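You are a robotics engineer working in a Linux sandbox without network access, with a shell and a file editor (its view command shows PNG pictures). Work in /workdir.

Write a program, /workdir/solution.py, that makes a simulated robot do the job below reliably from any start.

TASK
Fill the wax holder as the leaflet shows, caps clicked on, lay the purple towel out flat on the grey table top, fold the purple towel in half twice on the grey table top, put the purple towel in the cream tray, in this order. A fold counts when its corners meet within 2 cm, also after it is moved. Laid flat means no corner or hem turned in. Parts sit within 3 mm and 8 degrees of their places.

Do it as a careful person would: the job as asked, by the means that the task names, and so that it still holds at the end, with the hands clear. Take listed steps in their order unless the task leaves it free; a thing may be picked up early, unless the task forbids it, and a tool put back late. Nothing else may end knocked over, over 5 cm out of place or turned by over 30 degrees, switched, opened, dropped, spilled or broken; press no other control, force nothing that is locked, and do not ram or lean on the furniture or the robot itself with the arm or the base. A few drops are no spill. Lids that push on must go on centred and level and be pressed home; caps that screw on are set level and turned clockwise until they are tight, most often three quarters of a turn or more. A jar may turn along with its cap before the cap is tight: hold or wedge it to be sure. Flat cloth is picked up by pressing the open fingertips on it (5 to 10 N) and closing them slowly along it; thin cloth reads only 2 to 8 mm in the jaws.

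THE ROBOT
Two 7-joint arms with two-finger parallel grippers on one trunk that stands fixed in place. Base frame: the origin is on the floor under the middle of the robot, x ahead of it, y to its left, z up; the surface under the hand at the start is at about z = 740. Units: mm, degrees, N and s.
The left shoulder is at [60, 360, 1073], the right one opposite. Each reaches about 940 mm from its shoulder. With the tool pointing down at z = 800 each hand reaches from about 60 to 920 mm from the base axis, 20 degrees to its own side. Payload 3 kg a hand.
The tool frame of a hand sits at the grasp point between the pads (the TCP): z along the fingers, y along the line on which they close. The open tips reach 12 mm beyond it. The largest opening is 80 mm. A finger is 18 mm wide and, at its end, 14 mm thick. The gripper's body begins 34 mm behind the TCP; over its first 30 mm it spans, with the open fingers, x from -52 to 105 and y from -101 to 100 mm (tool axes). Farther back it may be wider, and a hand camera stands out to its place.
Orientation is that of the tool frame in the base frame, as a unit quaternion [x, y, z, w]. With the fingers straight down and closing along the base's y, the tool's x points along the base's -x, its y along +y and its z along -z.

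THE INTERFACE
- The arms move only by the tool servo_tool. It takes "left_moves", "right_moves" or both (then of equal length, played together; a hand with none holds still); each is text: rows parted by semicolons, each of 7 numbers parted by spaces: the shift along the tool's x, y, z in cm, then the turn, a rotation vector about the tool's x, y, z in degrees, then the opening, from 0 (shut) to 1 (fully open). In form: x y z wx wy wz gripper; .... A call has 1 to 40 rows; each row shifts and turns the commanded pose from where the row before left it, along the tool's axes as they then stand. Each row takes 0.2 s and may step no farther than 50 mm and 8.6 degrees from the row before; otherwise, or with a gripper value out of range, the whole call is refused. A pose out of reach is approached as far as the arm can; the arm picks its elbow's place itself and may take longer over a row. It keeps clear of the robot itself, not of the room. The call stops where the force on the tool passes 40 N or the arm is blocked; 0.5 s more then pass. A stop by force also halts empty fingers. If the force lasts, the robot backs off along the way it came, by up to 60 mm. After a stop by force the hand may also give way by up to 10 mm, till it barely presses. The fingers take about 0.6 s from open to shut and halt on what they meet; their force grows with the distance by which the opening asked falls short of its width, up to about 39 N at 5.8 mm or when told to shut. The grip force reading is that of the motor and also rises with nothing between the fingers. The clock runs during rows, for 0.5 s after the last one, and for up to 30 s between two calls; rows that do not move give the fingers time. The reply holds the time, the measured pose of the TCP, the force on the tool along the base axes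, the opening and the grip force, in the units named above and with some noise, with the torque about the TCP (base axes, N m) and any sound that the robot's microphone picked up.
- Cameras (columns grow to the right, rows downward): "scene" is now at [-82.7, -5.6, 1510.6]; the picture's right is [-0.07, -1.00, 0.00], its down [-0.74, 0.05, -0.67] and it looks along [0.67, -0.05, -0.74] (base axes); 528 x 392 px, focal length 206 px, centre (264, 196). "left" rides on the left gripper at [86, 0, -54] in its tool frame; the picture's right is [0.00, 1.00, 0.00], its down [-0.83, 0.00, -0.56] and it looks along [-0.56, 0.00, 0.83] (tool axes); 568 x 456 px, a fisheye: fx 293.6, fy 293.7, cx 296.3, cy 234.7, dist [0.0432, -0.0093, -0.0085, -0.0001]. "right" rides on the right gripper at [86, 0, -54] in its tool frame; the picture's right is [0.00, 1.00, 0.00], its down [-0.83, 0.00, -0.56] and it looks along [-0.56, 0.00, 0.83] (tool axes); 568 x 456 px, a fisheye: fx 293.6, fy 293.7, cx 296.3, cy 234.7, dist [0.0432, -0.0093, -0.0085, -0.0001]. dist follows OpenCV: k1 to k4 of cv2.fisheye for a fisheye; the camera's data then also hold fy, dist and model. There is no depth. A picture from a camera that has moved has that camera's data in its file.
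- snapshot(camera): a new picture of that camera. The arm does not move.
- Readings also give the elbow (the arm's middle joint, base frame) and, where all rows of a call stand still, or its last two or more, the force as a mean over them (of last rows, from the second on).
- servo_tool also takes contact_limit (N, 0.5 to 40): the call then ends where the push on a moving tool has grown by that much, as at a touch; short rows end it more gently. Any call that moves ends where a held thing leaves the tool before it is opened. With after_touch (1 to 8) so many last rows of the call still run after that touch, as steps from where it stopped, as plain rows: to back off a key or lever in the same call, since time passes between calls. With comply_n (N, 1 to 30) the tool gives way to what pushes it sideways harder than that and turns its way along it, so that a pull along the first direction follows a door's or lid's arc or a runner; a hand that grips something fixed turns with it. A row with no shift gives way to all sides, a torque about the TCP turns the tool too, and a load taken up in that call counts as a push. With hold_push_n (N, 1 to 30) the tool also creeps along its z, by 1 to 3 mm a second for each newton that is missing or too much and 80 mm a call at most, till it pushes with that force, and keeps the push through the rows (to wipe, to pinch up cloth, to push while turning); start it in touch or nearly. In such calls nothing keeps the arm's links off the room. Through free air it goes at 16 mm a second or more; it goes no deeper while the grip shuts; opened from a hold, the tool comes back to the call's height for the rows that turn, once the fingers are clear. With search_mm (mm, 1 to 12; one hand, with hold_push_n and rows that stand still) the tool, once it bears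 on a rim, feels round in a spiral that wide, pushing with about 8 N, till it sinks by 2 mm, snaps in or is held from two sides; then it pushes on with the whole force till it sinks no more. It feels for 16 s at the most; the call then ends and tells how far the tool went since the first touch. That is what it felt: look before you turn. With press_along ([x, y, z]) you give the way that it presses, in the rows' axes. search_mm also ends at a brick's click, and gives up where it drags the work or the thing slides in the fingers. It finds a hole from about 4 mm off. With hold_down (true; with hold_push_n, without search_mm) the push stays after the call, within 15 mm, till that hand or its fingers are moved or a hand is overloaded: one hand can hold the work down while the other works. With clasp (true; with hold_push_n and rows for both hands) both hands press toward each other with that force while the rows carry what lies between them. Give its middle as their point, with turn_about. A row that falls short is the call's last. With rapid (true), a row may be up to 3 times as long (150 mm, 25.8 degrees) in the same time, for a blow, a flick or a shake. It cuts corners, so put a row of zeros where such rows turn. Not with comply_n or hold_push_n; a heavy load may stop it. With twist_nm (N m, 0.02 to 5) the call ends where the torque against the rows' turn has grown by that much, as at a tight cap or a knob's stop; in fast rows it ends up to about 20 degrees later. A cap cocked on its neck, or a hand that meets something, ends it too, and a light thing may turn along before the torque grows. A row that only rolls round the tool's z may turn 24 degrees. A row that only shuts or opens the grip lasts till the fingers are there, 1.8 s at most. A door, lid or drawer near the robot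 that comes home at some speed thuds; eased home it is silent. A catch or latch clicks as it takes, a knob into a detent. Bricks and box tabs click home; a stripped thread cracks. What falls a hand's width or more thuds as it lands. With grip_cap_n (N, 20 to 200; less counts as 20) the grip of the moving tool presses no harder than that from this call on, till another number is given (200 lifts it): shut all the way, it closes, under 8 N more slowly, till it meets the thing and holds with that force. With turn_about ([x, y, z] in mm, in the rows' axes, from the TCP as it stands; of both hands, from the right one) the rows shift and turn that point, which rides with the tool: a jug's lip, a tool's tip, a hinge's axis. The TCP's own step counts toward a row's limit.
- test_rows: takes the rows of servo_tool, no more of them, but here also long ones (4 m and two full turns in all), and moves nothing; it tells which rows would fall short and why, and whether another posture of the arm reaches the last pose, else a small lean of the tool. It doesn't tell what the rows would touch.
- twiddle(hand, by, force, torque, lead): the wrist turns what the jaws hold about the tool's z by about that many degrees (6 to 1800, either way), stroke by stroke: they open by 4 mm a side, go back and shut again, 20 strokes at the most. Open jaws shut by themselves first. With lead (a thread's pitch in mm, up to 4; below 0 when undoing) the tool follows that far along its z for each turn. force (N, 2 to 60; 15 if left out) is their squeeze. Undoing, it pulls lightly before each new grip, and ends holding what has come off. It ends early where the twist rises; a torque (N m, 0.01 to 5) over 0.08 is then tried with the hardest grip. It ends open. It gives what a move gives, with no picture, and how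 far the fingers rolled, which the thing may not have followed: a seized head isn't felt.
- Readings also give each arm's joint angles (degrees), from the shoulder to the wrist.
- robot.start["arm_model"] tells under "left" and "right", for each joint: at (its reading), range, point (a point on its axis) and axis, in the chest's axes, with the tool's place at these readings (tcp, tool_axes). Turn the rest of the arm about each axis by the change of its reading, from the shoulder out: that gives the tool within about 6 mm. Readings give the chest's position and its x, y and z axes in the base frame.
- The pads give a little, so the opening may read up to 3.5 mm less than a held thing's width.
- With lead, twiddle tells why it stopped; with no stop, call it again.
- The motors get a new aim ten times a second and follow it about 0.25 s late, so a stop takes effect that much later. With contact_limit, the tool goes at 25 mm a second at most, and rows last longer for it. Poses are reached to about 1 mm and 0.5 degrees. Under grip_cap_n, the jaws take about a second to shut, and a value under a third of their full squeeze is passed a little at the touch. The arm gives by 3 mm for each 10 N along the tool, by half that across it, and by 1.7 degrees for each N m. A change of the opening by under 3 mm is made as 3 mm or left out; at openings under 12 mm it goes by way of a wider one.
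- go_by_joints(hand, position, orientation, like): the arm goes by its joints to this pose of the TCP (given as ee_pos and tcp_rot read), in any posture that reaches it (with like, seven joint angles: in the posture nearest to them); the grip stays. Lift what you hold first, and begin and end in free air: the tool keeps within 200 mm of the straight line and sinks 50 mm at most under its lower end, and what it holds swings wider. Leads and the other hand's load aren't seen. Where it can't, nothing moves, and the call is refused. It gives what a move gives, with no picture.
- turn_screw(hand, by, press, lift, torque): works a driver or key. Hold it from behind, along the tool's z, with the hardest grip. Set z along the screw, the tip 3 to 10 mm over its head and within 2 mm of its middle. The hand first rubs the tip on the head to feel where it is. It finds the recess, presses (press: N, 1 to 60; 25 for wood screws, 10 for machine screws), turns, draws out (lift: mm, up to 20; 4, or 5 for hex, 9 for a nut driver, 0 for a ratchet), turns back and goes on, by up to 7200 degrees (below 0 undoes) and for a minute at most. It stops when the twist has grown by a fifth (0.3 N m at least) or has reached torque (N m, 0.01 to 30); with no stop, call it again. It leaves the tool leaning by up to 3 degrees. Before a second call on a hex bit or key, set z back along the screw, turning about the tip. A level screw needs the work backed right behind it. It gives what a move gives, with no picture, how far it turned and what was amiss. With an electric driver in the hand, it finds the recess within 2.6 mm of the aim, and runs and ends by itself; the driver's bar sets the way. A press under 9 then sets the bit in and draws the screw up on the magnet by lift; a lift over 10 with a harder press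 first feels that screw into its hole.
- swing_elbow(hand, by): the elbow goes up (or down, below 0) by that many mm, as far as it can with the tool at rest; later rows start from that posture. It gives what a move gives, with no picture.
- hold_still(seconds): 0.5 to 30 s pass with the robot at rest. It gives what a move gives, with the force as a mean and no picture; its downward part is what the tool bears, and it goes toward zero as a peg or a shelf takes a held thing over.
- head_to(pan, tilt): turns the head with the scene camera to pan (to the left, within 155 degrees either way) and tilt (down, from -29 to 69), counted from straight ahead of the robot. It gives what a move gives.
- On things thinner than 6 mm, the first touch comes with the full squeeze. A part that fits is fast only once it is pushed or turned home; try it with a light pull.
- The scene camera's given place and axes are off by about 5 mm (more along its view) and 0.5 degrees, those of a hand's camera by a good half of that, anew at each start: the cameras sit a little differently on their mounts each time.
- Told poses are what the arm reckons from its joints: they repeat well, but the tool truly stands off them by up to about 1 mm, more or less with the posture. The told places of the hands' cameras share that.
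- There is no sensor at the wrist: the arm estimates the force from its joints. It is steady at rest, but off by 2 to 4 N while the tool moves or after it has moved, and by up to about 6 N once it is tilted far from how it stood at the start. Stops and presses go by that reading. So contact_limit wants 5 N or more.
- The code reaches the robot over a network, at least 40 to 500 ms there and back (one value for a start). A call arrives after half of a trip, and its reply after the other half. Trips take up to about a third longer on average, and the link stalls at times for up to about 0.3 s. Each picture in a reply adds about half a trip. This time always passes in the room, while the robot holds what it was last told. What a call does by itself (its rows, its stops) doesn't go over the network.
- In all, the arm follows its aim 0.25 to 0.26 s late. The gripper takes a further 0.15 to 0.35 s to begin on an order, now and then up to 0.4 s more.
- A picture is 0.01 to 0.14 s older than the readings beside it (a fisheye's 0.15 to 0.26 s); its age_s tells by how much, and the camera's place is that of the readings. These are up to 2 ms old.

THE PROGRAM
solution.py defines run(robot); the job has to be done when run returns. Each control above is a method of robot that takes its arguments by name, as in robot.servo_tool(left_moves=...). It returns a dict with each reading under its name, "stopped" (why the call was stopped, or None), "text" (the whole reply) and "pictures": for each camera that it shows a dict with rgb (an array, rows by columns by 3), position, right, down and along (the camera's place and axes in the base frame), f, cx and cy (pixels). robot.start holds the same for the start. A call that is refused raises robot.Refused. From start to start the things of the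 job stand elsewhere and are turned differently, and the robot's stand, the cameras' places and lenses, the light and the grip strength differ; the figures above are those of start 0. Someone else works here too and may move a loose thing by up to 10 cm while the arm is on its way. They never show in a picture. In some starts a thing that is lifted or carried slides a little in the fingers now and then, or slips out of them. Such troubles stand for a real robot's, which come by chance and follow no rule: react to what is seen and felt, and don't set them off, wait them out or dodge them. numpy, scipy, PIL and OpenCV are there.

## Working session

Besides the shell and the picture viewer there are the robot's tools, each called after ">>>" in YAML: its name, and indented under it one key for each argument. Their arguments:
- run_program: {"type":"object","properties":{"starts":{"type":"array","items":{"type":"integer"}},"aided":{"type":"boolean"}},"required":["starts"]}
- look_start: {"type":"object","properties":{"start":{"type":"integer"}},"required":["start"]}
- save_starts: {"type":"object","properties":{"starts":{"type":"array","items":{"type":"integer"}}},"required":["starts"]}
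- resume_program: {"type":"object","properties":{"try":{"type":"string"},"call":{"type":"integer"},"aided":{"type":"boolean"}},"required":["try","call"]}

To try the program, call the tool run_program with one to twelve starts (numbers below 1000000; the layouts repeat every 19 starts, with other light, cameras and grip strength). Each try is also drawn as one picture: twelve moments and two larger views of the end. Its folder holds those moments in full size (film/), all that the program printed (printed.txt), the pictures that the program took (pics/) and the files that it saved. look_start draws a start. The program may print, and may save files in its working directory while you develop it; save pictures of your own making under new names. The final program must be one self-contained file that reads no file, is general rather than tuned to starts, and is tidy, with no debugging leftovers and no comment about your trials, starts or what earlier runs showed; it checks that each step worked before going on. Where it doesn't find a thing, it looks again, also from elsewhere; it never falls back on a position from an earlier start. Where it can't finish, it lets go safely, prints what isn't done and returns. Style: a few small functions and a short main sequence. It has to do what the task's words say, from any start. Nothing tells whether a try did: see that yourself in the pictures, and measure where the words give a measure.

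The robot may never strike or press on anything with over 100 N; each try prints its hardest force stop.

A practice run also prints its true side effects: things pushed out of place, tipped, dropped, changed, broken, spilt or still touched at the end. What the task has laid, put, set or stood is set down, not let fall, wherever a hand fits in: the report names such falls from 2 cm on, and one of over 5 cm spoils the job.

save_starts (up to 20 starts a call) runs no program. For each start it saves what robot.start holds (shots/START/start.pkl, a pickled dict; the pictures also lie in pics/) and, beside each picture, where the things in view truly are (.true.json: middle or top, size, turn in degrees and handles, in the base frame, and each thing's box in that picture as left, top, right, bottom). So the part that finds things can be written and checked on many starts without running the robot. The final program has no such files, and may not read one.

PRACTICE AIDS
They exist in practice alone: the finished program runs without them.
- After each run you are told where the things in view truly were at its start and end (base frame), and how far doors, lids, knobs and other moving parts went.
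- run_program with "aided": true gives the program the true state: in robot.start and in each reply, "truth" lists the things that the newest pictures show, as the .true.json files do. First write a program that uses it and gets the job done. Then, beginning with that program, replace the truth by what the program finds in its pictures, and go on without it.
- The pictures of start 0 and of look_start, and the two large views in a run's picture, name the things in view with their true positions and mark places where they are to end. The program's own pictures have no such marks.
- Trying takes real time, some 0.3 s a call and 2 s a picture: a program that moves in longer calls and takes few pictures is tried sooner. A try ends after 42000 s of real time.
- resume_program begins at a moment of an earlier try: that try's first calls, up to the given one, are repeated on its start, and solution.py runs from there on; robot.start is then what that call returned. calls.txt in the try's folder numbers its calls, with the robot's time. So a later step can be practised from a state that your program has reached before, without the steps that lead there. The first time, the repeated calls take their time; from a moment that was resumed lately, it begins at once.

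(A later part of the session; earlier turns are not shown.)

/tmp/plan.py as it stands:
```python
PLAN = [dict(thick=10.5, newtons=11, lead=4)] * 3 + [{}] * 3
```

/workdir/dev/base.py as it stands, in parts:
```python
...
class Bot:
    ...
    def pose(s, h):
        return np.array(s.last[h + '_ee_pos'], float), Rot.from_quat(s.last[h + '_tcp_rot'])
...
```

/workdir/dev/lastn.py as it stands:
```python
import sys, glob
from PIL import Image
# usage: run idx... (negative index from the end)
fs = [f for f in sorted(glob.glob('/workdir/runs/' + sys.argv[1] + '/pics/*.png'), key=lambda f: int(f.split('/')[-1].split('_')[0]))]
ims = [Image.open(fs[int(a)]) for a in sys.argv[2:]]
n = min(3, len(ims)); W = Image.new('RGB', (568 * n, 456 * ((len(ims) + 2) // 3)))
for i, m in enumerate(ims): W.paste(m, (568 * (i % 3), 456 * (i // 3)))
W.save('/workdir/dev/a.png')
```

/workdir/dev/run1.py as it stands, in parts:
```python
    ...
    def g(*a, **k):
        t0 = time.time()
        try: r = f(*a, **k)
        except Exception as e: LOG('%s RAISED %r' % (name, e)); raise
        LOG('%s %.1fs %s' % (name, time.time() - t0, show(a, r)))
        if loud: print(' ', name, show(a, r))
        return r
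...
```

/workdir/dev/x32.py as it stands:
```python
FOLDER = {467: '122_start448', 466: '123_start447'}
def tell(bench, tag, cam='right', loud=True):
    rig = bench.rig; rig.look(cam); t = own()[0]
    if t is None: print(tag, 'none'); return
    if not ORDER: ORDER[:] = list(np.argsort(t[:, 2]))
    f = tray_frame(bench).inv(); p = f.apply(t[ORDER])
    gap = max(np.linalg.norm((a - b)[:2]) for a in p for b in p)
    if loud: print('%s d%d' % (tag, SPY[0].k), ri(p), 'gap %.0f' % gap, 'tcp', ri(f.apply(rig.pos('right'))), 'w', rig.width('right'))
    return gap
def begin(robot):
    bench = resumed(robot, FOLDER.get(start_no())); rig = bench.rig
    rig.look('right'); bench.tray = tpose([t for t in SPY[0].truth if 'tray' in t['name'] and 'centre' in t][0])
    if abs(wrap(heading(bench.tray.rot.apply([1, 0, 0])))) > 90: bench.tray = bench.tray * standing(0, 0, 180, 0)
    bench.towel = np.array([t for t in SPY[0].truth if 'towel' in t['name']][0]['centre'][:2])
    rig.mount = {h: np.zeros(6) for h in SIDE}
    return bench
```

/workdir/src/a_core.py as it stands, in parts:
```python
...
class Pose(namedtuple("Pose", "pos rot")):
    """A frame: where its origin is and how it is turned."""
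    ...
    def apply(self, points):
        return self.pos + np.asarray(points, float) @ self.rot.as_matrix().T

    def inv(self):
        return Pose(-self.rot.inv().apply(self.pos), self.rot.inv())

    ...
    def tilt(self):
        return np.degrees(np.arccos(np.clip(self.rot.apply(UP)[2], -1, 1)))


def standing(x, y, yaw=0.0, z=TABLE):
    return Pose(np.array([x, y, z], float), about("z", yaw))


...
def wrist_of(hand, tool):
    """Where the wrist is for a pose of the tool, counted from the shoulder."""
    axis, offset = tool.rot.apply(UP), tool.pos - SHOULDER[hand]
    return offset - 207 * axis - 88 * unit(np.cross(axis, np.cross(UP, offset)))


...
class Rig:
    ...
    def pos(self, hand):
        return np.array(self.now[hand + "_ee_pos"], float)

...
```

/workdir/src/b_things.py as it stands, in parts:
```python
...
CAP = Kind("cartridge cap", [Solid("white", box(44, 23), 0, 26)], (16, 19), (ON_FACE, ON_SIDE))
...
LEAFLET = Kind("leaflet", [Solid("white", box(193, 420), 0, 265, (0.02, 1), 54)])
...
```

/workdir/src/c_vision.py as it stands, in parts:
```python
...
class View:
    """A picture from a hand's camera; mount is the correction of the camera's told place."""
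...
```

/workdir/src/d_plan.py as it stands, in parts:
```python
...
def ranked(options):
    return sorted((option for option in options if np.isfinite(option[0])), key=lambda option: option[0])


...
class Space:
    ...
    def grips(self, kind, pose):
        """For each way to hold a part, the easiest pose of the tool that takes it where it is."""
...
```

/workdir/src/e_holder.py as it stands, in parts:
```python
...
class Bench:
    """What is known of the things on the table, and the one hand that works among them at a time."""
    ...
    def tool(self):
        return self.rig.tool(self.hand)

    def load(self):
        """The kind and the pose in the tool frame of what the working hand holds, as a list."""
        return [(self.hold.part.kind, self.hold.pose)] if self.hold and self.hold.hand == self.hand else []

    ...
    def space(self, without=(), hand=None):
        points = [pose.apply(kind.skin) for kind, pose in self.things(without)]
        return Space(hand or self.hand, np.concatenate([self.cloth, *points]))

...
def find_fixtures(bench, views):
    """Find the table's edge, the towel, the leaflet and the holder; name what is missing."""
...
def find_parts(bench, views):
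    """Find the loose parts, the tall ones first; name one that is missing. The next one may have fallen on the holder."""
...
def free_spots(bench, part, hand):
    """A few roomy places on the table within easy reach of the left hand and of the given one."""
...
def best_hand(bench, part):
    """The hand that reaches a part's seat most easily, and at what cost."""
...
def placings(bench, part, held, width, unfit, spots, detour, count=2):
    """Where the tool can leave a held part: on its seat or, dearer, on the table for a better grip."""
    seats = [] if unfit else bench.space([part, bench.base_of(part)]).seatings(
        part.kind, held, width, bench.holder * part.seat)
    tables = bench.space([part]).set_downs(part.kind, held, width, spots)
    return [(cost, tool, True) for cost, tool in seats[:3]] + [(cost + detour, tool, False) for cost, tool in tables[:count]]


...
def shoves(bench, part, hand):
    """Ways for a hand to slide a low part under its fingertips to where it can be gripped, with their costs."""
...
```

View /workdir/runs/125_start464/film.png

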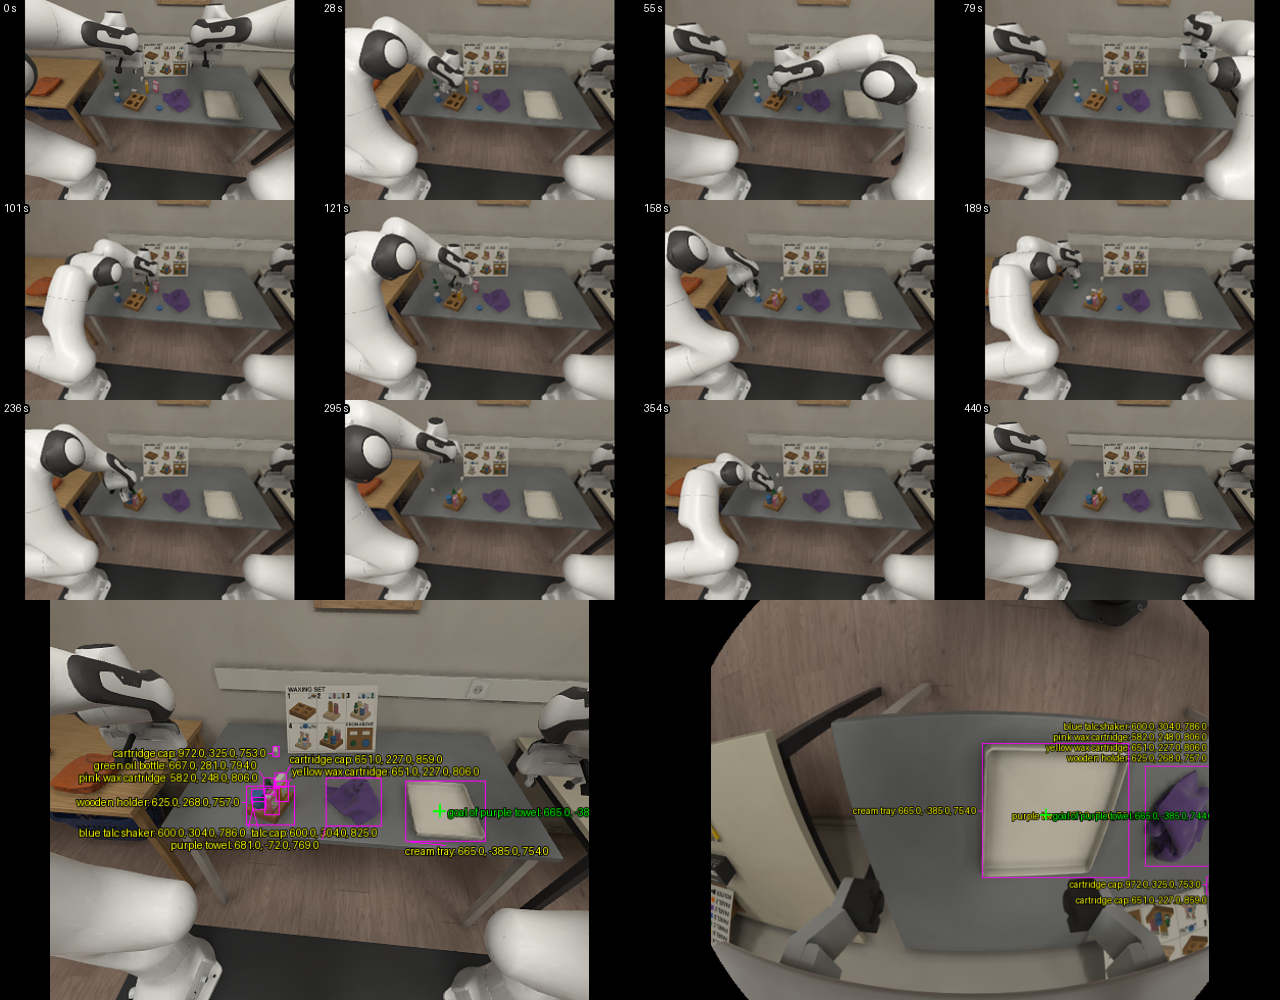

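```bash
cd /workdir && echo "PLAN = [dict(thick=11, newtons=11, lead=4, deep=74)] * 8" > /tmp/plan.py; sh dev/b.sh dev/tw.py dev/fl.py dev/x32.py dev/x34.py /tmp/plan.py; sed -n 195,281p src/e_holder.py; sed -n 440,508p src/e_holder.py; cat src/d_plan.py; python3 - <<'E'
import glob,json,numpy as np
fs = sorted(glob.glob('/workdir/runs/125_start464/pics/*.json'), key=lambda f: int(f.split('/')[-1].split('_')[0]))
for i,f in list(enumerate(fs))[-32:]:
    j=json.load(open(f)); print(i-len(fs), f.split('/')[-1][:-5], np.round(j['position']).astype(int).tolist(), end='; ')
E
```

```text
def find_parts(bench, views):
    """Find the loose parts, the tall ones first; name one that is missing. The next one may have fallen on the holder."""
    loose = [part for part in bench.parts if not part.placed and not (bench.hold and bench.hold.part is part)]
    for part in loose:
        part.pose = None
    for part in sorted(loose[::-1], key=lambda part: -part.kind.height):
        part.pose = find_part(bench, views, part, room_on_table(bench.corner, bench.things()))
    if loose and loose[0].pose is None and not bench.hold:
        loose[0].placed = on_its_seat(bench, loose[0], views)
        if not loose[0].placed:
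            on_holder = room_on_table(bench.corner, [(HOLDER, bench.holder)]) == 0
            room = on_holder * room_on_table(bench.corner, bench.things([HOLDER]))
            loose[0].pose = find_part(bench, views, loose[0], room, HOLDER.height)
    return next((part.kind.name for part in loose if part.pose is None and not part.placed), None)


def on_its_seat(bench, part, views):
    """Whether the views show the part where it belongs."""
    seat, kind = bench.holder * part.seat, part.kind.in_shade
    found = fit(views, kind, seat, bench.things([part]), slack=[1, 1, 2, 1, 1, 1])
    off = (seat.inv() * found.pose).apply(kind.middle) - kind.middle
    return found.score > 0.3 and np.linalg.norm(off) < 4


# ---------------------------------------------------------------- the holder

def free_spots(bench, part, hand):
    """A few roomy places on the table within easy reach of the left hand and of the given one."""
    room = room_on_table(bench.corner, bench.things([part]))
    room = np.minimum(room, cKDTree(np.r_[bench.cloth[:, :2], [[0, 0]]]).query(GRID)[0])
    awkward = sum(abs(np.linalg.norm(GRID - SHOULDER[one][:2], axis=2) - 560).clip(130) for one in ("left", hand))
    worth = room.clip(max=120) + room / 100 - awkward / 3
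    peaks = np.argwhere((worth == ndimage.maximum_filter(worth, 15)) & (room > 45))
    return [GRID[tuple(peak)] for peak in sorted(peaks, key=lambda peak: -worth[tuple(peak)])[:3]]


def best_hand(bench, part):
    """The hand that reaches a part's seat most easily, and at what cost."""
    options = []
    for hand, extra in (("left", 0), ("right", 45)):
        space, seat = bench.space([part, bench.base_of(part)], hand), bench.holder * part.seat
        for grip in ways_to_hold(part.kind):
            if not grip.unfit and grip.cost + extra < min(options, default=[150])[0]:
                seatings = space.seatings(part.kind, grip.tool.inv(), grip.width, seat)
                options += [(grip.cost + cost + extra, hand) for cost, _ in seatings[:1]]
    return min(options, default=(np.inf, "left"))


def placings(bench, part, held, width, unfit, spots, detour, count=2):
    """Where the tool can leave a held part: on its seat or, dearer, on the table for a better grip."""
    seats = [] if unfit else bench.space([part, bench.base_of(part)]).seatings(
        part.kind, held, width, bench.holder * part.seat)
    tables = bench.space([part]).set_downs(part.kind, held, width, spots)
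    return [(cost, tool, True) for cost, tool in seats[:3]] + [(cost + detour, tool, False) for cost, tool in tables[:count]]


def choose_grip(bench, part):
    """The easiest grip with which an arm can also go on to put the part down; one that was tried counts for less."""
    least, seater = best_hand(bench, part)
    if np.isinf(least):
        raise Failed("the place of the %s can't be reached" % part.kind.name)
    spots = free_spots(bench, part, seater)[:1 if part.pose.tilt() < 45 else 3]
    for hand in sorted(SIDE, key=lambda hand: hand != seater):
        grips, plans = ranked(bench.space([part], hand).grips(part.kind, part.pose)), []
        if grips:
            bench.use(hand)
        for grip in grips:
            options = placings(bench, part, grip.tool.inv() * part.pose, grip.width, grip.unfit, spots, least + 110)
            repeats = sum(grip.tool.near(old, 25, 18) for old in part.tried)
            plans += [(grip.cost + cost + 80 * repeats, grip, tool) for cost, tool, _ in options if repeats < 3]
        for _, grip, tool in ranked(plans)[:40]:
            load = (grip.tool.inv() * part.pose).apply(part.kind.skin)
            if bench.rig.can(hand, bench.route_to(grip.tool) + bench.space([part]).route(grip.tool, tool, load)):
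                part.tried.append(grip.tool)
                return grip
    shove(bench, part)
    raise Surprise("the %s had to be moved" % part.kind.name)


def touch(bench, tool):
    """Lower the shut fingertips on what stands below a pose."""
    bench.follow(bench.route_to(tool.raised(30), 0))
    bench.move([Way(*tool.raised(-4))], step=3, contact_limit=6)




def choose_placing(bench):
    """The best placing of the held part that the arm reaches, if need be from a fresh posture."""
    hand, part, held, width, unfit, _ = bench.hold
    least, seater = best_hand(bench, part)
    options = ranked(placings(bench, part, held, width, unfit, free_spots(bench, part, seater), min(least, 150) + 110, 12))
    for get_ready in (bench.use, bench.park):
        get_ready(hand)
        for _, tool, seated in options:
            if bench.rig.can(hand, bench.route_to(tool)):
                return tool, seated
    raise Failed("there is no place for the %s" % part.kind.name)


def put_down(bench):
    """Put the held part on its seat or, where this grip does not allow that, on the table."""
    hand, part, held = bench.hold[:3]
    tool, seated = choose_placing(bench)
    bench.follow(bench.route_to(tool)[:-1])
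    view = bench.rig.look(hand)
    note_sliding(bench, view)
    if not seated:
        set_on_table(bench, (tool * held * bench.hold.pose.inv()))
        return survey(bench)
    lower_in(bench, part, aim_at(seen_seat(bench, part, view), bench.hold, tool))
    let_go(bench, 8)
    part.placed = (not part.snapped or on_its_seat(bench, part, [bench.rig.look(hand)])
                   or on_its_seat(bench, part, holder_views(bench, 950)))
    if not part.placed:
        raise Surprise("the %s does not sit right" % part.kind.name)


def press_cap_home(bench, part):
    """Press a cap that was not heard to snap with the shut fingertips, and feel whether it is home."""
    bench.use(best_hand(bench, part)[1])
    space, top = bench.space([part, bench.base_of(part)]), (bench.holder * part.seat).apply(part.kind.height * UP)
    tools = [leaning(bench.hand, top + 12 * UP, facing(yaw), 35) for yaw in range(0, 360, 30)]
    for _, tool in ranked((space.cost(tool, 0) - tool.tilt(), tool) for tool in tools)[:1]:
        touch(bench, tool)
        part.snapped = press(bench, 30) or abs(bench.tool().apply(corners_of(fingers(0)))[:, 2].min() - top[2]) < 3
        bench.rise()
    part.placed = part.snapped
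    if not part.placed:
        raise Surprise("the %s does not sit right" % part.kind.name)


def fill_holder(bench):
    for part in bench.parts:
        lost = False
        for attempt in range(12):
            try:
                if lost:
                    lost = survey(bench, thorough=True)
                if not part.placed:
                    if not bench.hold:
                        if part.kind.hollow and (attempt or lying(part.pose)):
                            find_open_end(bench, part)
                        pick_up(bench, part)
                    put_down(bench)
                if part.placed and not part.snapped:
                    press_cap_home(bench, part)
            except Surprise as surprise:
                print("looking again:", surprise)
                lost = True
            if part.placed and part.snapped:
                break
        else:
            raise Failed("the %s is not in its place" % part.kind.name)


# ---------------------------------------------------------------- planning

# An unfit grip serves only to bring a part to a better place on the table.
Grip = namedtuple("Grip", "cost tool width unfit")


def corners_of(boxes):
    return np.array([corner for low, high in boxes for corner in product(*zip(low, high))])


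def gap(boxes, points):
    """The least distance from the boxes to the points."""
    points = points[(points ** 2).sum(1) < 260 ** 2]
    outside = np.maximum(boxes[:, None, 0] - points, points - boxes[:, None, 1]).clip(0)
    return np.sqrt((outside ** 2).sum(-1).min(initial=1e4))


def ranked(options):
    return sorted((option for option in options if np.isfinite(option[0])), key=lambda option: option[0])


def strain(hand, tool):
    """How awkward a pose of the tool is for the arm; infinite where it is out of reach."""
    wrist, out = wrist_of(hand, tool), unit(at(tool.pos - SHOULDER[hand], 0))
    roll = lean_and_yaw(hand, tool.pos, tool.rot)[1] - heading(out) + 45 * SIDE[hand]
    cramped = max(0, 255 - np.linalg.norm(wrist[:2]))
    if wrist @ out < 170 or not LEAST_REACH < np.linalg.norm(wrist) < 716 or abs(roll) > 158:
        return np.inf
    stretched = max(0, np.linalg.norm(wrist) - 680)
    return stretched + cramped ** 2 / 40 + max(0, abs(roll) + cramped - 120) / 2 + abs(roll) / 50


@lru_cache
def ways_to_hold(kind):
    """Grips in a part's own frame: from its top and, for one that has fallen, from its other end too."""
    found = []
    for side, height, tilt in product((0,) if kind.round else (0, 90), kind.grips, range(-180, 180, 5)):
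        cost = abs(wrap(tilt, 180)) + 1.5 * (height - kind.grips[0])
        if abs(tilt) > 65:
            if abs(tilt) < (120 if kind.hollow else 95) or not kind.hollow and height > kind.grips[0]:
                continue
            height = kind.height - height if kind.hollow else 0.45 * kind.height
        outline = [solid for solid in kind.solids if solid.foot < max(height - 8, 2)][-1].outline
        width, tool = np.ptp(outline[:, int(side == 0)]), Pose(height * UP, facing(side, tilt))
        skin = tool.inv().apply(kind.skin)
        if gap(BODY, skin) > 2.5 and gap(fingers(width + 2), skin) > 0.3:
            found.append(Grip(cost, tool, width, side > 0))
    return found


class Space:
    """The room that a hand has among obstacles, which are given as points."""

    def __init__(self, hand, obstacles):
        self.hand, self.obstacles, self.nearest = hand, obstacles, cKDTree(obstacles)

    def cost(self, tool, opening):
        """The cost of a pose of the hand; infinite where it can't be there."""
        cost = strain(self.hand, tool)
        if np.isinf(cost) or tool.apply(corners_of(fingers(opening)))[:, 2].min() < TABLE + 1:
            return np.inf
        room = min(tool.apply(corners_of(BODY))[:, 2].min() - TABLE,
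                   gap(np.concatenate([BODY, fingers(opening)]), tool.inv().apply(self.obstacles)),
                   self.nearest.query(SHOULDER[self.hand] + wrist_of(self.hand, tool))[0] - WRIST_RADIUS)
        return np.inf if room < 3 else cost + 60 * np.exp(-room / 8)

    def grips(self, kind, pose):
        """For each way to hold a part, the easiest pose of the tool that takes it where it is."""
        turned = [pose * standing(0, 0, spin, 0) for spin in kind.spins]
        if kind.round and lying(pose):
            turned = [one for one in turned if abs(one.rot.apply([0, 1, 0])[2]) < 0.05]
        floor = pose.apply(kind.skin)[:, 2].min()
        floor = TABLE if floor < TABLE + 10 else floor + 1
        for grip in ways_to_hold(kind):
            options = []
            for tool in (one * grip.tool for one in turned):
                if tool.tilt() < 119 or abs(tool.rot.apply([0, 1, 0])[2]) > 0.05:
                    continue
                lift = max(0, floor + 2.5 - tool.apply(corners_of(fingers(grip.width)))[:, 2].min(),
                           TABLE + 5 - tool.apply(corners_of(BODY))[:, 2].min())
                if lift < (5 if pose.tilt() < 45 else 9):
                    cost = grip.cost + self.cost(tool.raised(lift), grip.width + 14) + 2 * lift
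                    options.append(grip._replace(cost=cost, tool=tool.raised(lift)))
            yield from ranked(options)[:1]

    def seatings(self, kind, held, width, seat):
        """Poses of the tool that put a held part on its seat, the easiest first."""
        tools = [seat * standing(0, 0, spin, 0) * held.inv() for spin in kind.spins]
        return ranked((self.cost(tool, width + 8), tool) for tool in tools if tool.tilt() > 110)

    def set_downs(self, kind, held, width, spots):
        """Poses of the tool that stand a held part on the table, or lay it down if it is held upside down."""
        laid = held.tilt() < 90
        rest = kind.rests[int(laid)]
        turns = [rest.rot * about("z", spin) * held.rot.inv() for spin in kind.spins]
        level = min(turns, key=lambda rot: 3 * abs(rot.apply([0, 1, 0])[2]) + rot.apply(UP)[2])
        if abs(level.apply([0, 1, 0])[2]) > 0.15:
            return []
        tilt = np.degrees(np.arctan2(-level.apply([1, 0, 0])[2], -level.apply(UP)[2]))
        depth, _, height = np.ptp((facing(0, tilt) * held.rot).apply(kind.skin), axis=0)
        settles = 0.6 * heading([height, depth]) * (height < 30)  # from this lean a low cap settles level by itself
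        options, reliefs = [], {(0, 0), (settles / 2, 0), (settles, 0), (0, 14 * kind.hollow)}
        for spot, yaw, (lean, lift) in product(spots, range(0, 360, 45), reliefs):
            tool = Pose(0 * UP, facing(yaw, tilt - lean * np.sign(tilt)))
            points = (tool * held).apply(kind.skin)
            tool = Pose(at(spot - points.mean(0)[:2], TABLE + lift - points[:, 2].min()), tool.rot)
            top = (tool * held).apply(kind.height * UP)
            from_top = Pose(at(top, TABLE + 20), facing(heading(top[:2] - spot), -35))
            regrip = 150 + min(200, self.cost(from_top, width + 20)) if laid else 0
            options.append((self.cost(tool, width + 20) + lean + 3 * lift + abs(tilt) / 2 + regrip, tool))
        return ranked(options)

    def eased(self, tool):
        """The pose shifted toward or away from the shoulder, to where the arm turns the hand freely."""
        out = (tool.pos - SHOULDER[self.hand]) * [1, 1, 0]
        reach = np.linalg.norm(out)
        return Pose(tool.pos + out * (np.clip(reach, 400, 620) / reach - 1), tool.rot)

    def route(self, start, end, load=None):
        """Ways from one pose to another: up, across above all parts and clear of the obstacles, and down.

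        The load is given as points in the tool frame; it is allowed to hang lower than it was gripped.
        """
        boxes = np.array([*BODY, *fingers(80)] + ([] if load is None else [[load.min(0), load.max(0)]]))
        stops = [start, self.eased(start), self.eased(end), end]
        poses = path(self.hand, Way(*start), [Way(*stop) for stop in stops], 25, 12)
        hang = min(pose.rot.apply(corners_of(boxes))[:, 2].min() for pose in poses) - 25 * (load is not None)
        lowest = max(ABOVE_PARTS - hang, start.pos[2], end.pos[2])
        for height in np.arange(lowest, max(lowest + 1, 1250), 15):
            frames = (Pose(at(pose.pos, height), pose.rot) for pose in poses)
            if all(gap(boxes, frame.inv().apply(self.obstacles)) > 10 for frame in frames):
                break
        return [Way(at(stop.pos, height), stop.rot) for stop in stops] + [Way(*end)]
-32 145_left [693, 363, 1054]; -31 148_left [693, 363, 926]; -30 156_left [694, 362, 962]; -29 160_left [497, 109, 825]; -28 165_left [496, 107, 793]; -27 169_left [581, 397, 969]; -26 172_left [579, 396, 886]; -25 181_left [580, 395, 946]; -24 186_left [837, 289, 842]; -23 190_left [837, 288, 802]; -22 195_left [671, 550, 973]; -21 204_left [470, 331, 1134]; -20 207_left [644, 381, 1127]; -19 210_left [681, 269, 1134]; -18 214_left [762, 310, 1140]; -17 217_left [738, 461, 896]; -16 222_left [674, 423, 849]; -15 226_left [673, 424, 810]; -14 230_left [568, 252, 978]; -13 233_left [568, 251, 942]; -12 242_left [567, 251, 962]; -11 251_left [470, 331, 1134]; -10 254_left [644, 381, 1128]; -9 257_left [681, 270, 1133]; -8 261_left [762, 310, 1141]; -7 264_left [560, 589, 1134]; -6 267_left [442, 155, 1134]; -5 270_left [575, 18, 1128]; -4 274_left [720, 180, 1113]; -3 279_left [664, 334, 1047]; -2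 282_left [550, 281, 1048]; -1 286_left [806, 324, 1059]; 
```

>>> resume_program:
  try: "125_start467"
  call: 628
  aided: true

```text
start 467: the program ran to its end; ended at 1417 s after 148 calls; force stops 0; side effects: none; picture: runs/131_start467/film.png
truly, at the start (base frame, mm): wooden holder middle [577.0, 380.0, 757.0], turned 74.0 degrees; yellow wax cartridge middle [858.0, 294.0, 800.0], turned -14.0 degrees; pink wax cartridge middle [631.0, 234.0, 800.0], turned 77.0 degrees; green oil bottle middle [624.0, 553.0, 788.0], turned 77.0 degrees; blue talc shaker middle [530.0, 542.0, 780.0], turned -76.0 degrees; cartridge cap middle [865.0, 204.0, 753.0], turned 161.0 degrees; cartridge cap middle [693.0, 381.0, 753.0], turned 106.0 degrees; talc cap middle [780.0, 394.0, 748.0], turned -166.0 degrees; purple towel middle [600.0, 13.0, 767.0], its own corners [[545.0, -63.0, 743.0], [637.0, 16.0, 742.0], [686.0, 141.0, 756.0], [466.0, 31.0, 745.0]], 27% lying open; grey table top top [810.0, 50.0, 740.0], turned -90.0 degrees; cream tray inside top [615.0, -285.0, 744.0], turned -90.0 degrees; cream tray middle [615.0, -285.0, 754.0], turned -90.0 degrees
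truly, at the end (base frame, mm): wooden holder middle [578.0, 380.0, 757.0], turned 74.0 degrees; yellow wax cartridge middle [538.0, 354.0, 806.0], turned -106.0 degrees; pink wax cartridge middle [558.0, 424.0, 806.0], turned 74.0 degrees; green oil bottle middle [593.0, 338.0, 794.0], turned 16.0 degrees; blue talc shaker middle [613.0, 408.0, 786.0], turned -150.0 degrees; cartridge cap middle [538.0, 354.0, 859.0], turned -105.0 degrees; cartridge cap middle [558.0, 424.0, 859.0], turned 74.0 degrees; talc cap middle [613.0, 408.0, 825.0], turned 163.0 degrees; purple towel middle [572.0, -101.0, 755.0], its own corners [[653.0, -166.0, 760.0], [668.0, -156.0, 773.0], [662.0, -176.0, 777.0], [664.0, -166.0, 767.0]], 25% lying open; grey table top top [810.0, 50.0, 740.0], turned -90.0 degrees; cream tray inside top [615.0, -286.0, 744.0], turned -90.0 degrees; cream tray middle [615.0, -286.0, 754.0], turned -90.0 degrees
[[-125,90,3],[-120,88,4],[-120,90,11],[-132,90,41]]
z759.0 761.8 w15.5 tq 0.15 y [25,32,30,26] up [53,49,49,52] dy [-4,4,0,8] dx [-8,-10,0,-12] 
z758.6 761.6 w15.0 tq 0.26 y [6,14,19,17] up [54,55,54,54] dy [-8,-4,0,-1] dx [5,2,0,3] 
z758.8 761.9 w15.8 tq 0.28 y [10,18,18,22] up [53,53,55,53] dy [-4,-4,0,1] dx [2,2,0,0] 
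z758.9 761.1 w16.5 tq 0.24 y [12,18,15,22] up [54,53,50,53] dy [1,1,0,4] dx [1,1,0,-1] 
z758.5 760.2 w16.2 tq 0.14 y [14,16,20,22] up [54,52,51,53] dy [1,2,0,-1] dx [0,0,0,4] 
z759.0 761.6 w17.1 tq 0.08 y [13,21,20,23] up [51,50,50,54] dy [1,-1,0,-2] dx [-1,-1,0,-2] 
z758.6 761.0 w17.1 tq 0.05 y [14,20,20,22] up [53,51,50,54] dy [1,2,0,1] dx [-1,0,0,1] 
z759.0 762.4 w17.0 tq 0.23 y [12,22,18,22] up [52,49,51,54] dy [3,4,0,-4] dx [-3,-4,0,-1]
```

```bash
cd /workdir && awk '$1>=168' runs/125_start464/calls.txt | awk '{printf "%s %s %s; ", $1,$2,substr($4,1,5)}'; echo; python3 dev/lastn.py 125_start464 -22 -18 -12 -8 -4 -1; grep -n "^STEPS" -A10 src/b_things.py; grep -n "^CAP" -B1 -A4 src/b_things.py;  grep -n "^BODY" -A8 src/b_things.py; sed -n 150,195p src/e_holder.py; ls -d runs/12[0-3]_start4* | while read d; do n=${d##*start}; [ $((n%19)) = 8 ] && echo $d; done
```

```text
168 274.6 servo; 169 275.9 servo; 170 279.9 servo; 171 280.9 hold_; 172 281.0 snaps; 173 283.6 servo; 174 284.6 hold_; 175 284.7 snaps; 176 289.1 servo; 177 290.1 hold_; 178 290.2 snaps; 179 294.2 servo; 180 295.3 hold_; 181 295.3 snaps; 182 306.6 servo; 183 307.6 hold_; 184 307.7 snaps; 185 309.1 test_; 186 315.9 servo; 187 317.0 hold_; 188 317.1 snaps; 189 319.5 servo; 190 320.7 servo; 191 321.7 hold_; 192 321.8 snaps; 193 322.0 test_; 194 325.8 servo; 195 326.9 hold_; 196 326.9 snaps; 197 328.3 servo; 198 329.3 hold_; 199 329.4 snaps; 200 330.3 servo; 201 332.2 servo; 202 334.4 servo; 203 336.4 servo; 204 337.8 servo; 205 338.5 servo; 206 339.6 hold_; 207 339.6 snaps; 208 346.5 servo; 209 349.5 servo; 210 354.0 servo; 211 355.4 servo; 212 356.8 servo; 213 362.3 servo; 214 363.4 hold_; 215 363.4 snaps; 216 366.1 servo; 217 367.1 hold_; 218 367.1 snaps; 219 371.6 servo; 220 372.6 hold_; 221 372.7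 snaps; 222 376.7 servo; 223 377.7 hold_; 224 377.8 snaps; 225 381.8 servo; 226 382.8 hold_; 227 382.9 snaps; 228 386.7 servo; 229 387.7 hold_; 230 387.8 snaps; 231 390.4 servo; 232 391.4 hold_; 233 391.5 snaps; 234 395.1 servo; 235 396.2 hold_; 236 396.2 snaps; 237 400.6 servo; 238 402.8 go_by; 239 408.0 servo; 240 409.1 hold_; 241 409.1 snaps; 242 413.7 servo; 243 414.8 hold_; 244 414.8 snaps; 245 429.7 servo; 246 430.7 hold_; 247 430.8 snaps; 248 436.4 servo; 249 437.5 go_by; 250 439.1 servo; 251 439.9 go_by; 
105:STEPS = [(YELLOW, (-36, 32, 6)), (PINK, (36, 32, 6)), (TALC, (36, -26, 6)), (OIL, (-36, -26, 6)),
106-         (TALC_CAP, (36, -26, 76)), (CAP, (-36, 32, 106)), (CAP, (36, 32, 106))]
107-
108-# The hand as boxes (lowest corner, highest corner) in the tool frame: palm, back, camera, wrist.
109-BODY = np.array([[[-22, -102, -112], [22, 102, -34]], [[-52, -18, -86], [0, 18, -44]],
110-                 [[0, -22, -100], [106, 22, -37]], [[-55, -90, -230], [55, 90, -104]]], float)
111-
112-
113-def fingers(opening):
114-    half = opening / 2
115-    one = np.array([[[-9, half, -6], [9, half + 14, 12]], [[-11, half + 4, -34], [11, half + 27, -6]]])
94-TALC_CAP = Kind("talc cap", [Solid("blue", disc(44), 0, 16.5)], (14,), (ON_FACE,))
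95:CAP = Kind("cartridge cap", [Solid("white", box(44, 23), 0, 26)], (16, 19), (ON_FACE, ON_SIDE))
96:CAP.in_shade = Kind("cartridge cap", [Solid("shaded", box(44, 23), 0, 26)])
97:CAP.rim = Kind("rim", [Solid("rim", box(42.5, 21.5), 0, 26)])
98:CAP.rim.rests = [CAP.resting(UPSIDE_DOWN)]
99-TALC_CAP.rim = Kind("rim", [Solid("rim", disc(42.5), 0, 16.5)])
100-TRAY = Kind("tray", [Solid("white", box(275, 235), 0, 28), Solid(None, box(255, 215), 0, 28),
101-                     Solid(None, box(235, 195), 0, 28)])
102-LEAFLET = Kind("leaflet", [Solid("white", box(193, 420), 0, 265, (0.02, 1), 54)])
109:BODY = np.array([[[-22, -102, -112], [22, 102, -34]], [[-52, -18, -86], [0, 18, -44]],
110-                 [[0, -22, -100], [106, 22, -37]], [[-55, -90, -230], [55, 90, -104]]], float)
111-
112-
113-def fingers(opening):
114-    half = opening / 2
115-    one = np.array([[[-9, half, -6], [9, half + 14, 12]], [[-11, half + 4, -34], [11, half + 27, -6]]])
116-    return np.concatenate([one, np.sort(one * [1, -1, 1], axis=1)])
117-
    raise Failed("the tray can't be found")


def holder_views(bench, height):
    x, y = max(bench.holder.pos[0], 420), bench.holder.pos[1]
    bench.use("left")
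    return bench.views_from([(x, y, -120, -10), (x, y, -10, -10)], height)


def survey(bench, thorough=False, calibrate=False):
    """Find the holder and all things round it afresh, from more places if one of them is missing."""
    bench.use("left")
    for stations in (STATIONS[:4], STATIONS, STATIONS[3:])[thorough:]:
        views = bench.views_from(stations) + (holder_views(bench, 980) if thorough else [])
        missing = find_fixtures(bench, views)
        if calibrate and not missing:
            bench.holder = calibrated(views + holder_views(bench, ABOVE_PARTS + 15), bench.holder)
        missing = missing or ("holder" if bench.holder is None else find_parts(bench, views))
        if not missing:
            return
    raise Failed("the %s can't be found" % missing)


def find_fixtures(bench, views):
    """Find the table's edge, the towel, the leaflet and the holder; name what is missing."""
    if bench.corner is None:
        bench.corner = table_corner(views)
    bench.cloth = np.concatenate([
        np.insert(GRID[::3, ::3][evidence(views, "purple", height)[::3, ::3] > 0.6], 2, TABLE + height, axis=1)
        for height in LEVELS[:4]])
    room = room_on_table(bench.corner, [])
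    leaflet = search(views, LEAFLET, room, count=5)
    holder = search(views, bench.filled_holder(), room, last_seen=bench.holder)
    if leaflet.score > 0.25:
        bench.leaflet = leaflet.pose
    if holder.score > 0.28:
        bench.holder = holder.pose
    return "holder" if holder.score <= 0.28 else "leaflet" if bench.leaflet is None else None


def find_part(bench, views, part, room, level=0):
    for kind, least in [(part.kind, 0.55 if part.kind.hollow else 0.44)] + [(CAP.rim, 0.62)] * (part.kind is CAP):
        found = search(views, kind, room, bench.things(), level)
        if found.score > least:
            return found.pose

runs/120_start426
runs/122_start445
```

View /workdir/dev/a.png

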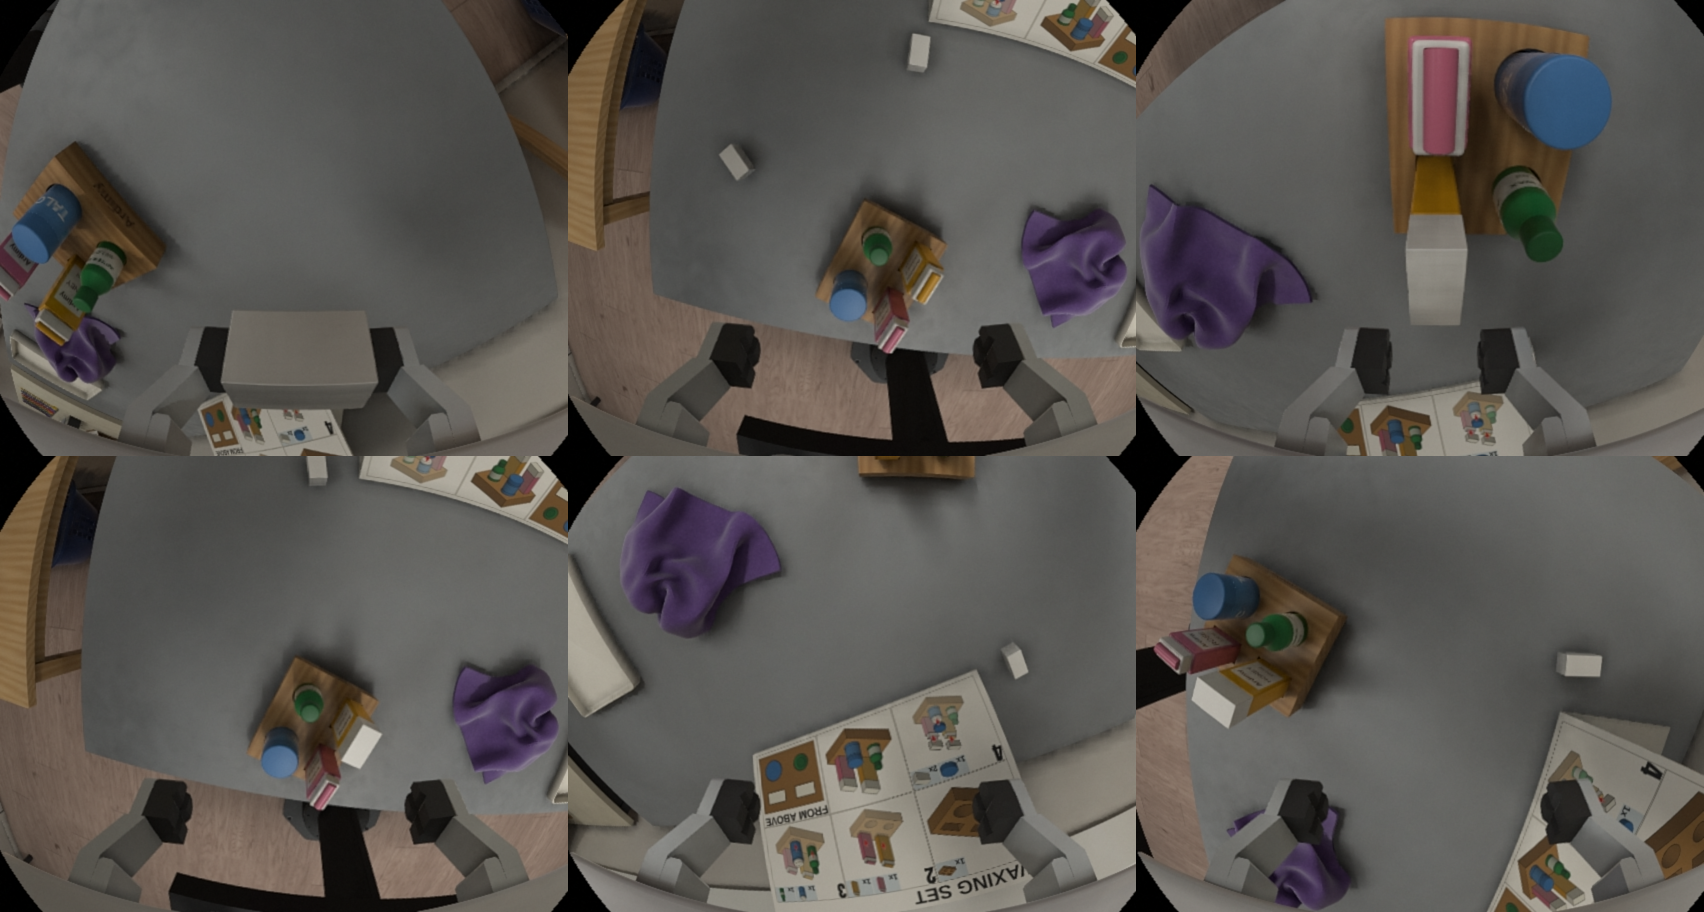

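```bash
cd /workdir && grep "choose_grip\|search.*cap" runs/122_start445/log.txt runs/120_start426/log.txt | cut -c1-150 | grep -v "talc\|oil\|wax"; grep -n "def room_on_table" -A22 src/c_vision.py; cat dev/t.sh; cat > /tmp/m.py <<'E'
import pickle
st = pickle.load(open('/workdir/runs/122_start445/state.pkl', 'rb'))
P = lambda p: Pose(p[0], Rotation.from_quat(p[1]))
b = Bench(None); b.corner = st[0]; b.holder, b.leaflet, b.tray = map(P, st[1:4])
print(b.leaflet.pos, b.leaflet.apply(LEAFLET.solids[0].corners).round())
for p in b.parts[:-1]: p.placed = True
part = b.parts[-1]
for x, y, yaw in ((918, 272, -5), (921, 272, -8), (916, 270, 0), (972, 325, -5)):
    part.pose = standing(x, y, yaw)
    print(x, y, [(round(g.cost), round(g.tool.tilt()), g.unfit) for g in ranked(b.space([part], 'left').grips(CAP, part.pose))])
    for c, h, t, s in ranked(shoves(b, part, 'left'))[:6]: print('  ', round(c), s.round(), round(t.tilt()), round(np.linalg.norm(wrist_of('left', Pose(t.pos + s, t.rot)))))
E
sh dev/t.sh
```

```text
runs/122_start445/log.txt:   # search 2.9s cartridge cap [746.8,305.6,740.0] y80 t0 sc 0.98
runs/122_start445/log.txt:   # search 3.0s cartridge cap [917.7,272.2,740.0] y3 t0 sc 0.97
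runs/122_start445/log.txt:   # choose_grip 4.4s yellow cartridge c36 [761.5,198.2,833.0] y-164 t180 side 0
runs/122_start445/log.txt:   # search 1.7s cartridge cap [746.8,305.8,740.0] y80 t0 sc 0.97
runs/122_start445/log.txt:   # search 1.2s cartridge cap [917.8,272.2,740.0] y3 t0 sc 0.96
runs/122_start445/log.txt:   # choose_grip RAISED Surprise('the yellow cartridge had to be moved')
runs/122_start445/log.txt:   # search 1.3s cartridge cap [746.8,305.7,740.0] y80 t0 sc 0.96
runs/122_start445/log.txt:   # search 1.0s cartridge cap [917.7,272.2,740.0] y3 t0 sc 0.95
runs/122_start445/log.txt:   # choose_grip 13.7s yellow cartridge c68 [515.9,96.1,761.7] y23 t130 side 0
runs/122_start445/log.txt:   # choose_grip 3.9s pink cartridge c2 [770.1,123.9,833.0] y64 t180 side 0
runs/122_start445/log.txt:   # choose_grip 0.8s cartridge cap c72 [917.7,272.2,757.2] y3 t155 side 0
runs/122_start445/log.txt:   # choose_grip 1.1s cartridge cap c29 [746.8,305.7,756.0] y-10 t175 side 1
runs/122_start445/log.txt:   # search 0.5s cartridge cap [735.1,483.6,740.0] y45 t0 sc 0.96
runs/122_start445/log.txt:   # choose_grip 2.5s cartridge cap c2 [735.1,483.6,756.0] y-135 t180 side 0
runs/120_start426/log.txt:   # search 2.1s cartridge cap [746.9,305.9,740.0] y80 t0 sc 0.98
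runs/120_start426/log.txt:   # search 1.4s cartridge cap [917.6,272.4,740.0] y3 t0 sc 0.98
runs/120_start426/log.txt:   # choose_grip 3.5s yellow cartridge c35 [761.6,198.3,833.0] y-164 t180 side 0
runs/120_start426/log.txt:   # choose_grip 1.3s pink cartridge c2 [770.1,124.2,833.0] y65 t180 side 0
runs/120_start426/log.txt:   # choose_grip 0.9s cartridge cap c72 [917.6,272.4,757.2] y3 t155 side 0
runs/120_start426/log.txt:   # choose_grip 0.9s cartridge cap c29 [746.9,305.9,756.0] y-10 t175 side 1
runs/120_start426/log.txt:   # search 0.5s cartridge cap [735.1,484.9,740.0] y45 t0 sc 0.95
runs/120_start426/log.txt:   # choose_grip 2.2s cartridge cap c2 [735.1,484.9,756.0] y-135 t180 side 0
251:def room_on_table(corner, things):
252-    """For each cell of the grid, how far it is from the table's edges and from the things."""
253-    area = (abs(GRID - corner - TABLE_SIZE * [0.5, -0.5]) < TABLE_SIZE / 2 + 10).all(2).astype(np.uint8)
254-    for kind, pose in things:
255-        cells = (pose.apply(kind.skin)[:, 1::-1] - GRID[0, 0, ::-1]) / CELL
256-        cv2.fillConvexPoly(area, cv2.convexHull(np.round(cells).astype(np.int32)), 0)
257-    return ndimage.distance_transform_edt(area).astype(np.float32) * CELL
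258-
259-
260-def room_at(room, points):
261-    return sample(room, (points[..., 1::-1] - GRID[0, 0, ::-1]) / CELL)
262-
263-
264-def search(views, kind, room, things=(), level=0, count=3, last_seen=None):
265-    """The best fit of a thing that rests at a level above the table, anywhere that there is room for it."""
266-    poses = [pose for rest in kind.rests for pose in guesses(views, kind, rest.raised(level), room, count)]
267-    poses += [last_seen] * bool(last_seen)
268-    fits = [fit(views, kind, pose, things, reaches=(12, 8, 4)) for pose in poses]
269-    fits = [found for found in fits if found.seen >= 20 and room_at(room, found.pose.apply([kind.middle])) > 5]
270-    fits = [fit(views, kind, found.pose, things, reaches=(6, 3, 2)) for found in sorted(fits, key=Fit.weight)[-4:]]
271-    return max(fits, key=Fit.weight, default=Fit(None, 0.0, 0))
cd /workdir; cat src/a_core.py src/b_things.py src/c_vision.py src/d_plan.py src/e_*.py src/f_*.py src/g_*.py dev/data.py dev/truthy.py ${1:-/tmp/m.py} 2>/dev/null > /tmp/t_$$.py; [ $# -gt 0 ] && shift; OMP_NUM_THREADS=1 OPENBLAS_NUM_THREADS=1 python3 /tmp/t_$$.py "$@"
[1096.4138062    66.30414714  740.        ] [[1169.  286.  740.]
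 [ 977.  264.  740.]
 [1024. -153.  740.]
 [1215. -132.  740.]
 [1129.  281. 1005.]
 [1125.  281. 1005.]
 [1171. -137. 1005.]
 [1175. -136. 1005.]]
918 272 [(76, 155, False), (77, 155, False), (87, 155, False), (92, 155, False), (108, 150, False)]
   -342 [-113.  113.    0.] 155 597
   -331 [-71.  71.   0.] 155 637
   -325 [-100.    0.    0.] 155 617
   -282 [-40.   0.   0.] 155 672
   -273 [  0. 100.   0.] 155 707
   -267 [  0. 160.   0.] 155 710
921 272 [(99, 150, False), (101, 150, False)]
   -339 [-113.  113.    0.] 155 600
   -328 [-71.  71.   0.] 155 640
   -308 [-100.    0.    0.] 144 614
   -270 [-40.   0.   0.] 155 675
   -265 [  0. 100.   0.] 155 710
   -259 [  0. 160.   0.] 155 713
916 270 [(74, 155, False), (76, 155, False), (86, 155, False), (90, 155, False)]
   -344 [-113.  113.    0.] 155 595
   -331 [-71.  71.   0.] 155 636
   -325 [-100.    0.    0.] 155 615
   -288 [-40.   0.   0.] 155 670
   -280 [  0. 100.   0.] 155 705
   -275 [  0. 160.   0.] 155 708
972 325 []
```

```bash
cd /workdir && grep -n "class View" -A40 src/c_vision.py | cut -d- -f2- | head -60; cat runs/125_start464/pics/214_left.json | head -c 700; cat > /tmp/m.py <<'E'
import pickle, json
from PIL import Image
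st = pickle.load(open('/workdir/runs/122_start445/state.pkl', 'rb'))
P = lambda p: Pose(p[0], Rotation.from_quat(p[1]))
b = Bench(None); b.corner = st[0]; b.holder, b.leaflet, b.tray = map(P, st[1:4])
def view(n):
    j = json.load(open('/workdir/runs/125_start464/pics/%d_left.json' % n)); j['rgb'] = np.array(Image.open('/workdir/runs/125_start464/pics/%d_left.png' % n).convert('RGB'))
    R = Rotation.align_vectors([j['right'], j['down'], j['along']], [[0, 1, 0], [-.83, 0, -.56], [-.56, 0, .83]])[0]
    return View(j, Pose(np.array(j['position']) - R.apply([86, 0, -54]), R), 80, np.zeros(6))
views = [view(n) for n in (204, 207, 210, 214)]
for p in b.parts[:-2]: p.placed = True
print(find_fixtures(b, views), find_parts(b, views), b.leaflet.pos, [(p.pose.pos.round(1), p.pose.tilt()) for p in b.parts[-2:]])
part = b.parts[-1]; part.pose = max((p.pose for p in b.parts[-2:]), key=lambda p: p.pos[0]); b.parts[-2].placed = True
least, seater = best_hand(b, part); spots = free_spots(b, part, seater)[:1]; print(least, seater, spots)
for g in ranked(b.space([part], 'left').grips(CAP, part.pose)):
    print(round(g.cost), [(round(c), s) for c, t, s in placings(b, part, g.tool.inv() * part.pose, g.width, g.unfit, spots, least + 110)])
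E
sh dev/t.sh
```

```text
33:class View:
    """A picture from a hand's camera; mount is the correction of the camera's told place."""

    def __init__(self, picture, tool, opening, mount):
        self.lens, self.tool, self.mount, self.maps = picture, tool, mount, {}
        axes = np.array([picture["right"], picture["down"], picture["along"]], float)
        self.told = Pose(np.array(picture["position"], float), Rotation.from_matrix(axes.T))
        self.hand = [block(low - [1, 1, 0], high + 1) for low, high in [BODY[0], *fingers(opening + 2)]]
        rgb = picture["rgb"].astype(np.float32)
        soft = cv2.GaussianBlur(rgb, (0, 0), 0.9)
        cast, self.level = light_of(soft)
        self.rgb, self.soft = rgb / cast, soft / cast

    def camera(self, change=np.zeros(6)):
        return self.told * nudge(self.mount + change)

    def project(self, points, change=np.zeros(6)):
        local = self.camera(change).inv().apply(points)
        radius = np.hypot(local[..., 0], local[..., 1]) + 1e-9
        angle = np.arctan2(radius, local[..., 2]).clip(max=1.3)
        scale = angle * np.polyval([*self.lens["dist"][::-1], 1], angle ** 2) / radius
        focal, centre = [self.lens["f"], self.lens["fy"]], [self.lens["cx"], self.lens["cy"]]
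        return local[..., :2] * scale[..., None] * focal + centre

    def sees(self, points, things=()):
        """Whether each point is in the picture and hidden neither by the hand nor by the things."""
        pixels, eye = self.project(points), self.camera().pos
        seen = ((pixels > 5) & (pixels < np.array(self.rgb.shape[1::-1]) - 6)).all(1)
        seen &= np.linalg.norm(pixels - [self.lens["cx"], self.lens["cy"]], axis=1) < 1.03 * self.lens["f"]
        for solids, pose in [(self.hand, self.tool)] + [(kind.solids, pose) for kind, pose in things]:
            into = pose.inv()
            for solid in solids:
                seen[seen] = ~solid.blocks(into.apply(eye), into.apply(points[seen]))
        return seen

    def likeness(self, colour):
        """How much each pixel has of a colour: about 0 on the table and 1 on a thing of that colour."""
        if colour not in self.maps:
            low, high = self.soft.min(2), self.soft.max(2)
            if colour in ("dark", "shaded"):
                value = -np.log(high + 8) / 0.45
{"position": [762.1, 310.4, 1140.5], "right": [0.1768, -0.9842, -0.0036], "down": [-0.9534, -0.1722, 0.2481], "along": [-0.2448, -0.0405, -0.9687], "f": 293.6, "cx": 296.3, "cy": 234.7, "fy": 293.7, "dist": [0.0432, -0.0093, -0.0085, -0.0001], "model": "fisheye", "age_s": 0.215}None None [1099.9579931    62.69989795  740.        ] [(array([737. , 486.3, 740. ]), np.float64(0.0)), (array([922.1, 269.5, 740. ]), np.float64(0.0))]
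6.595898903379451 left [array([736., 480.])]
99 [(11, True)]
101 [(12, True)]
```

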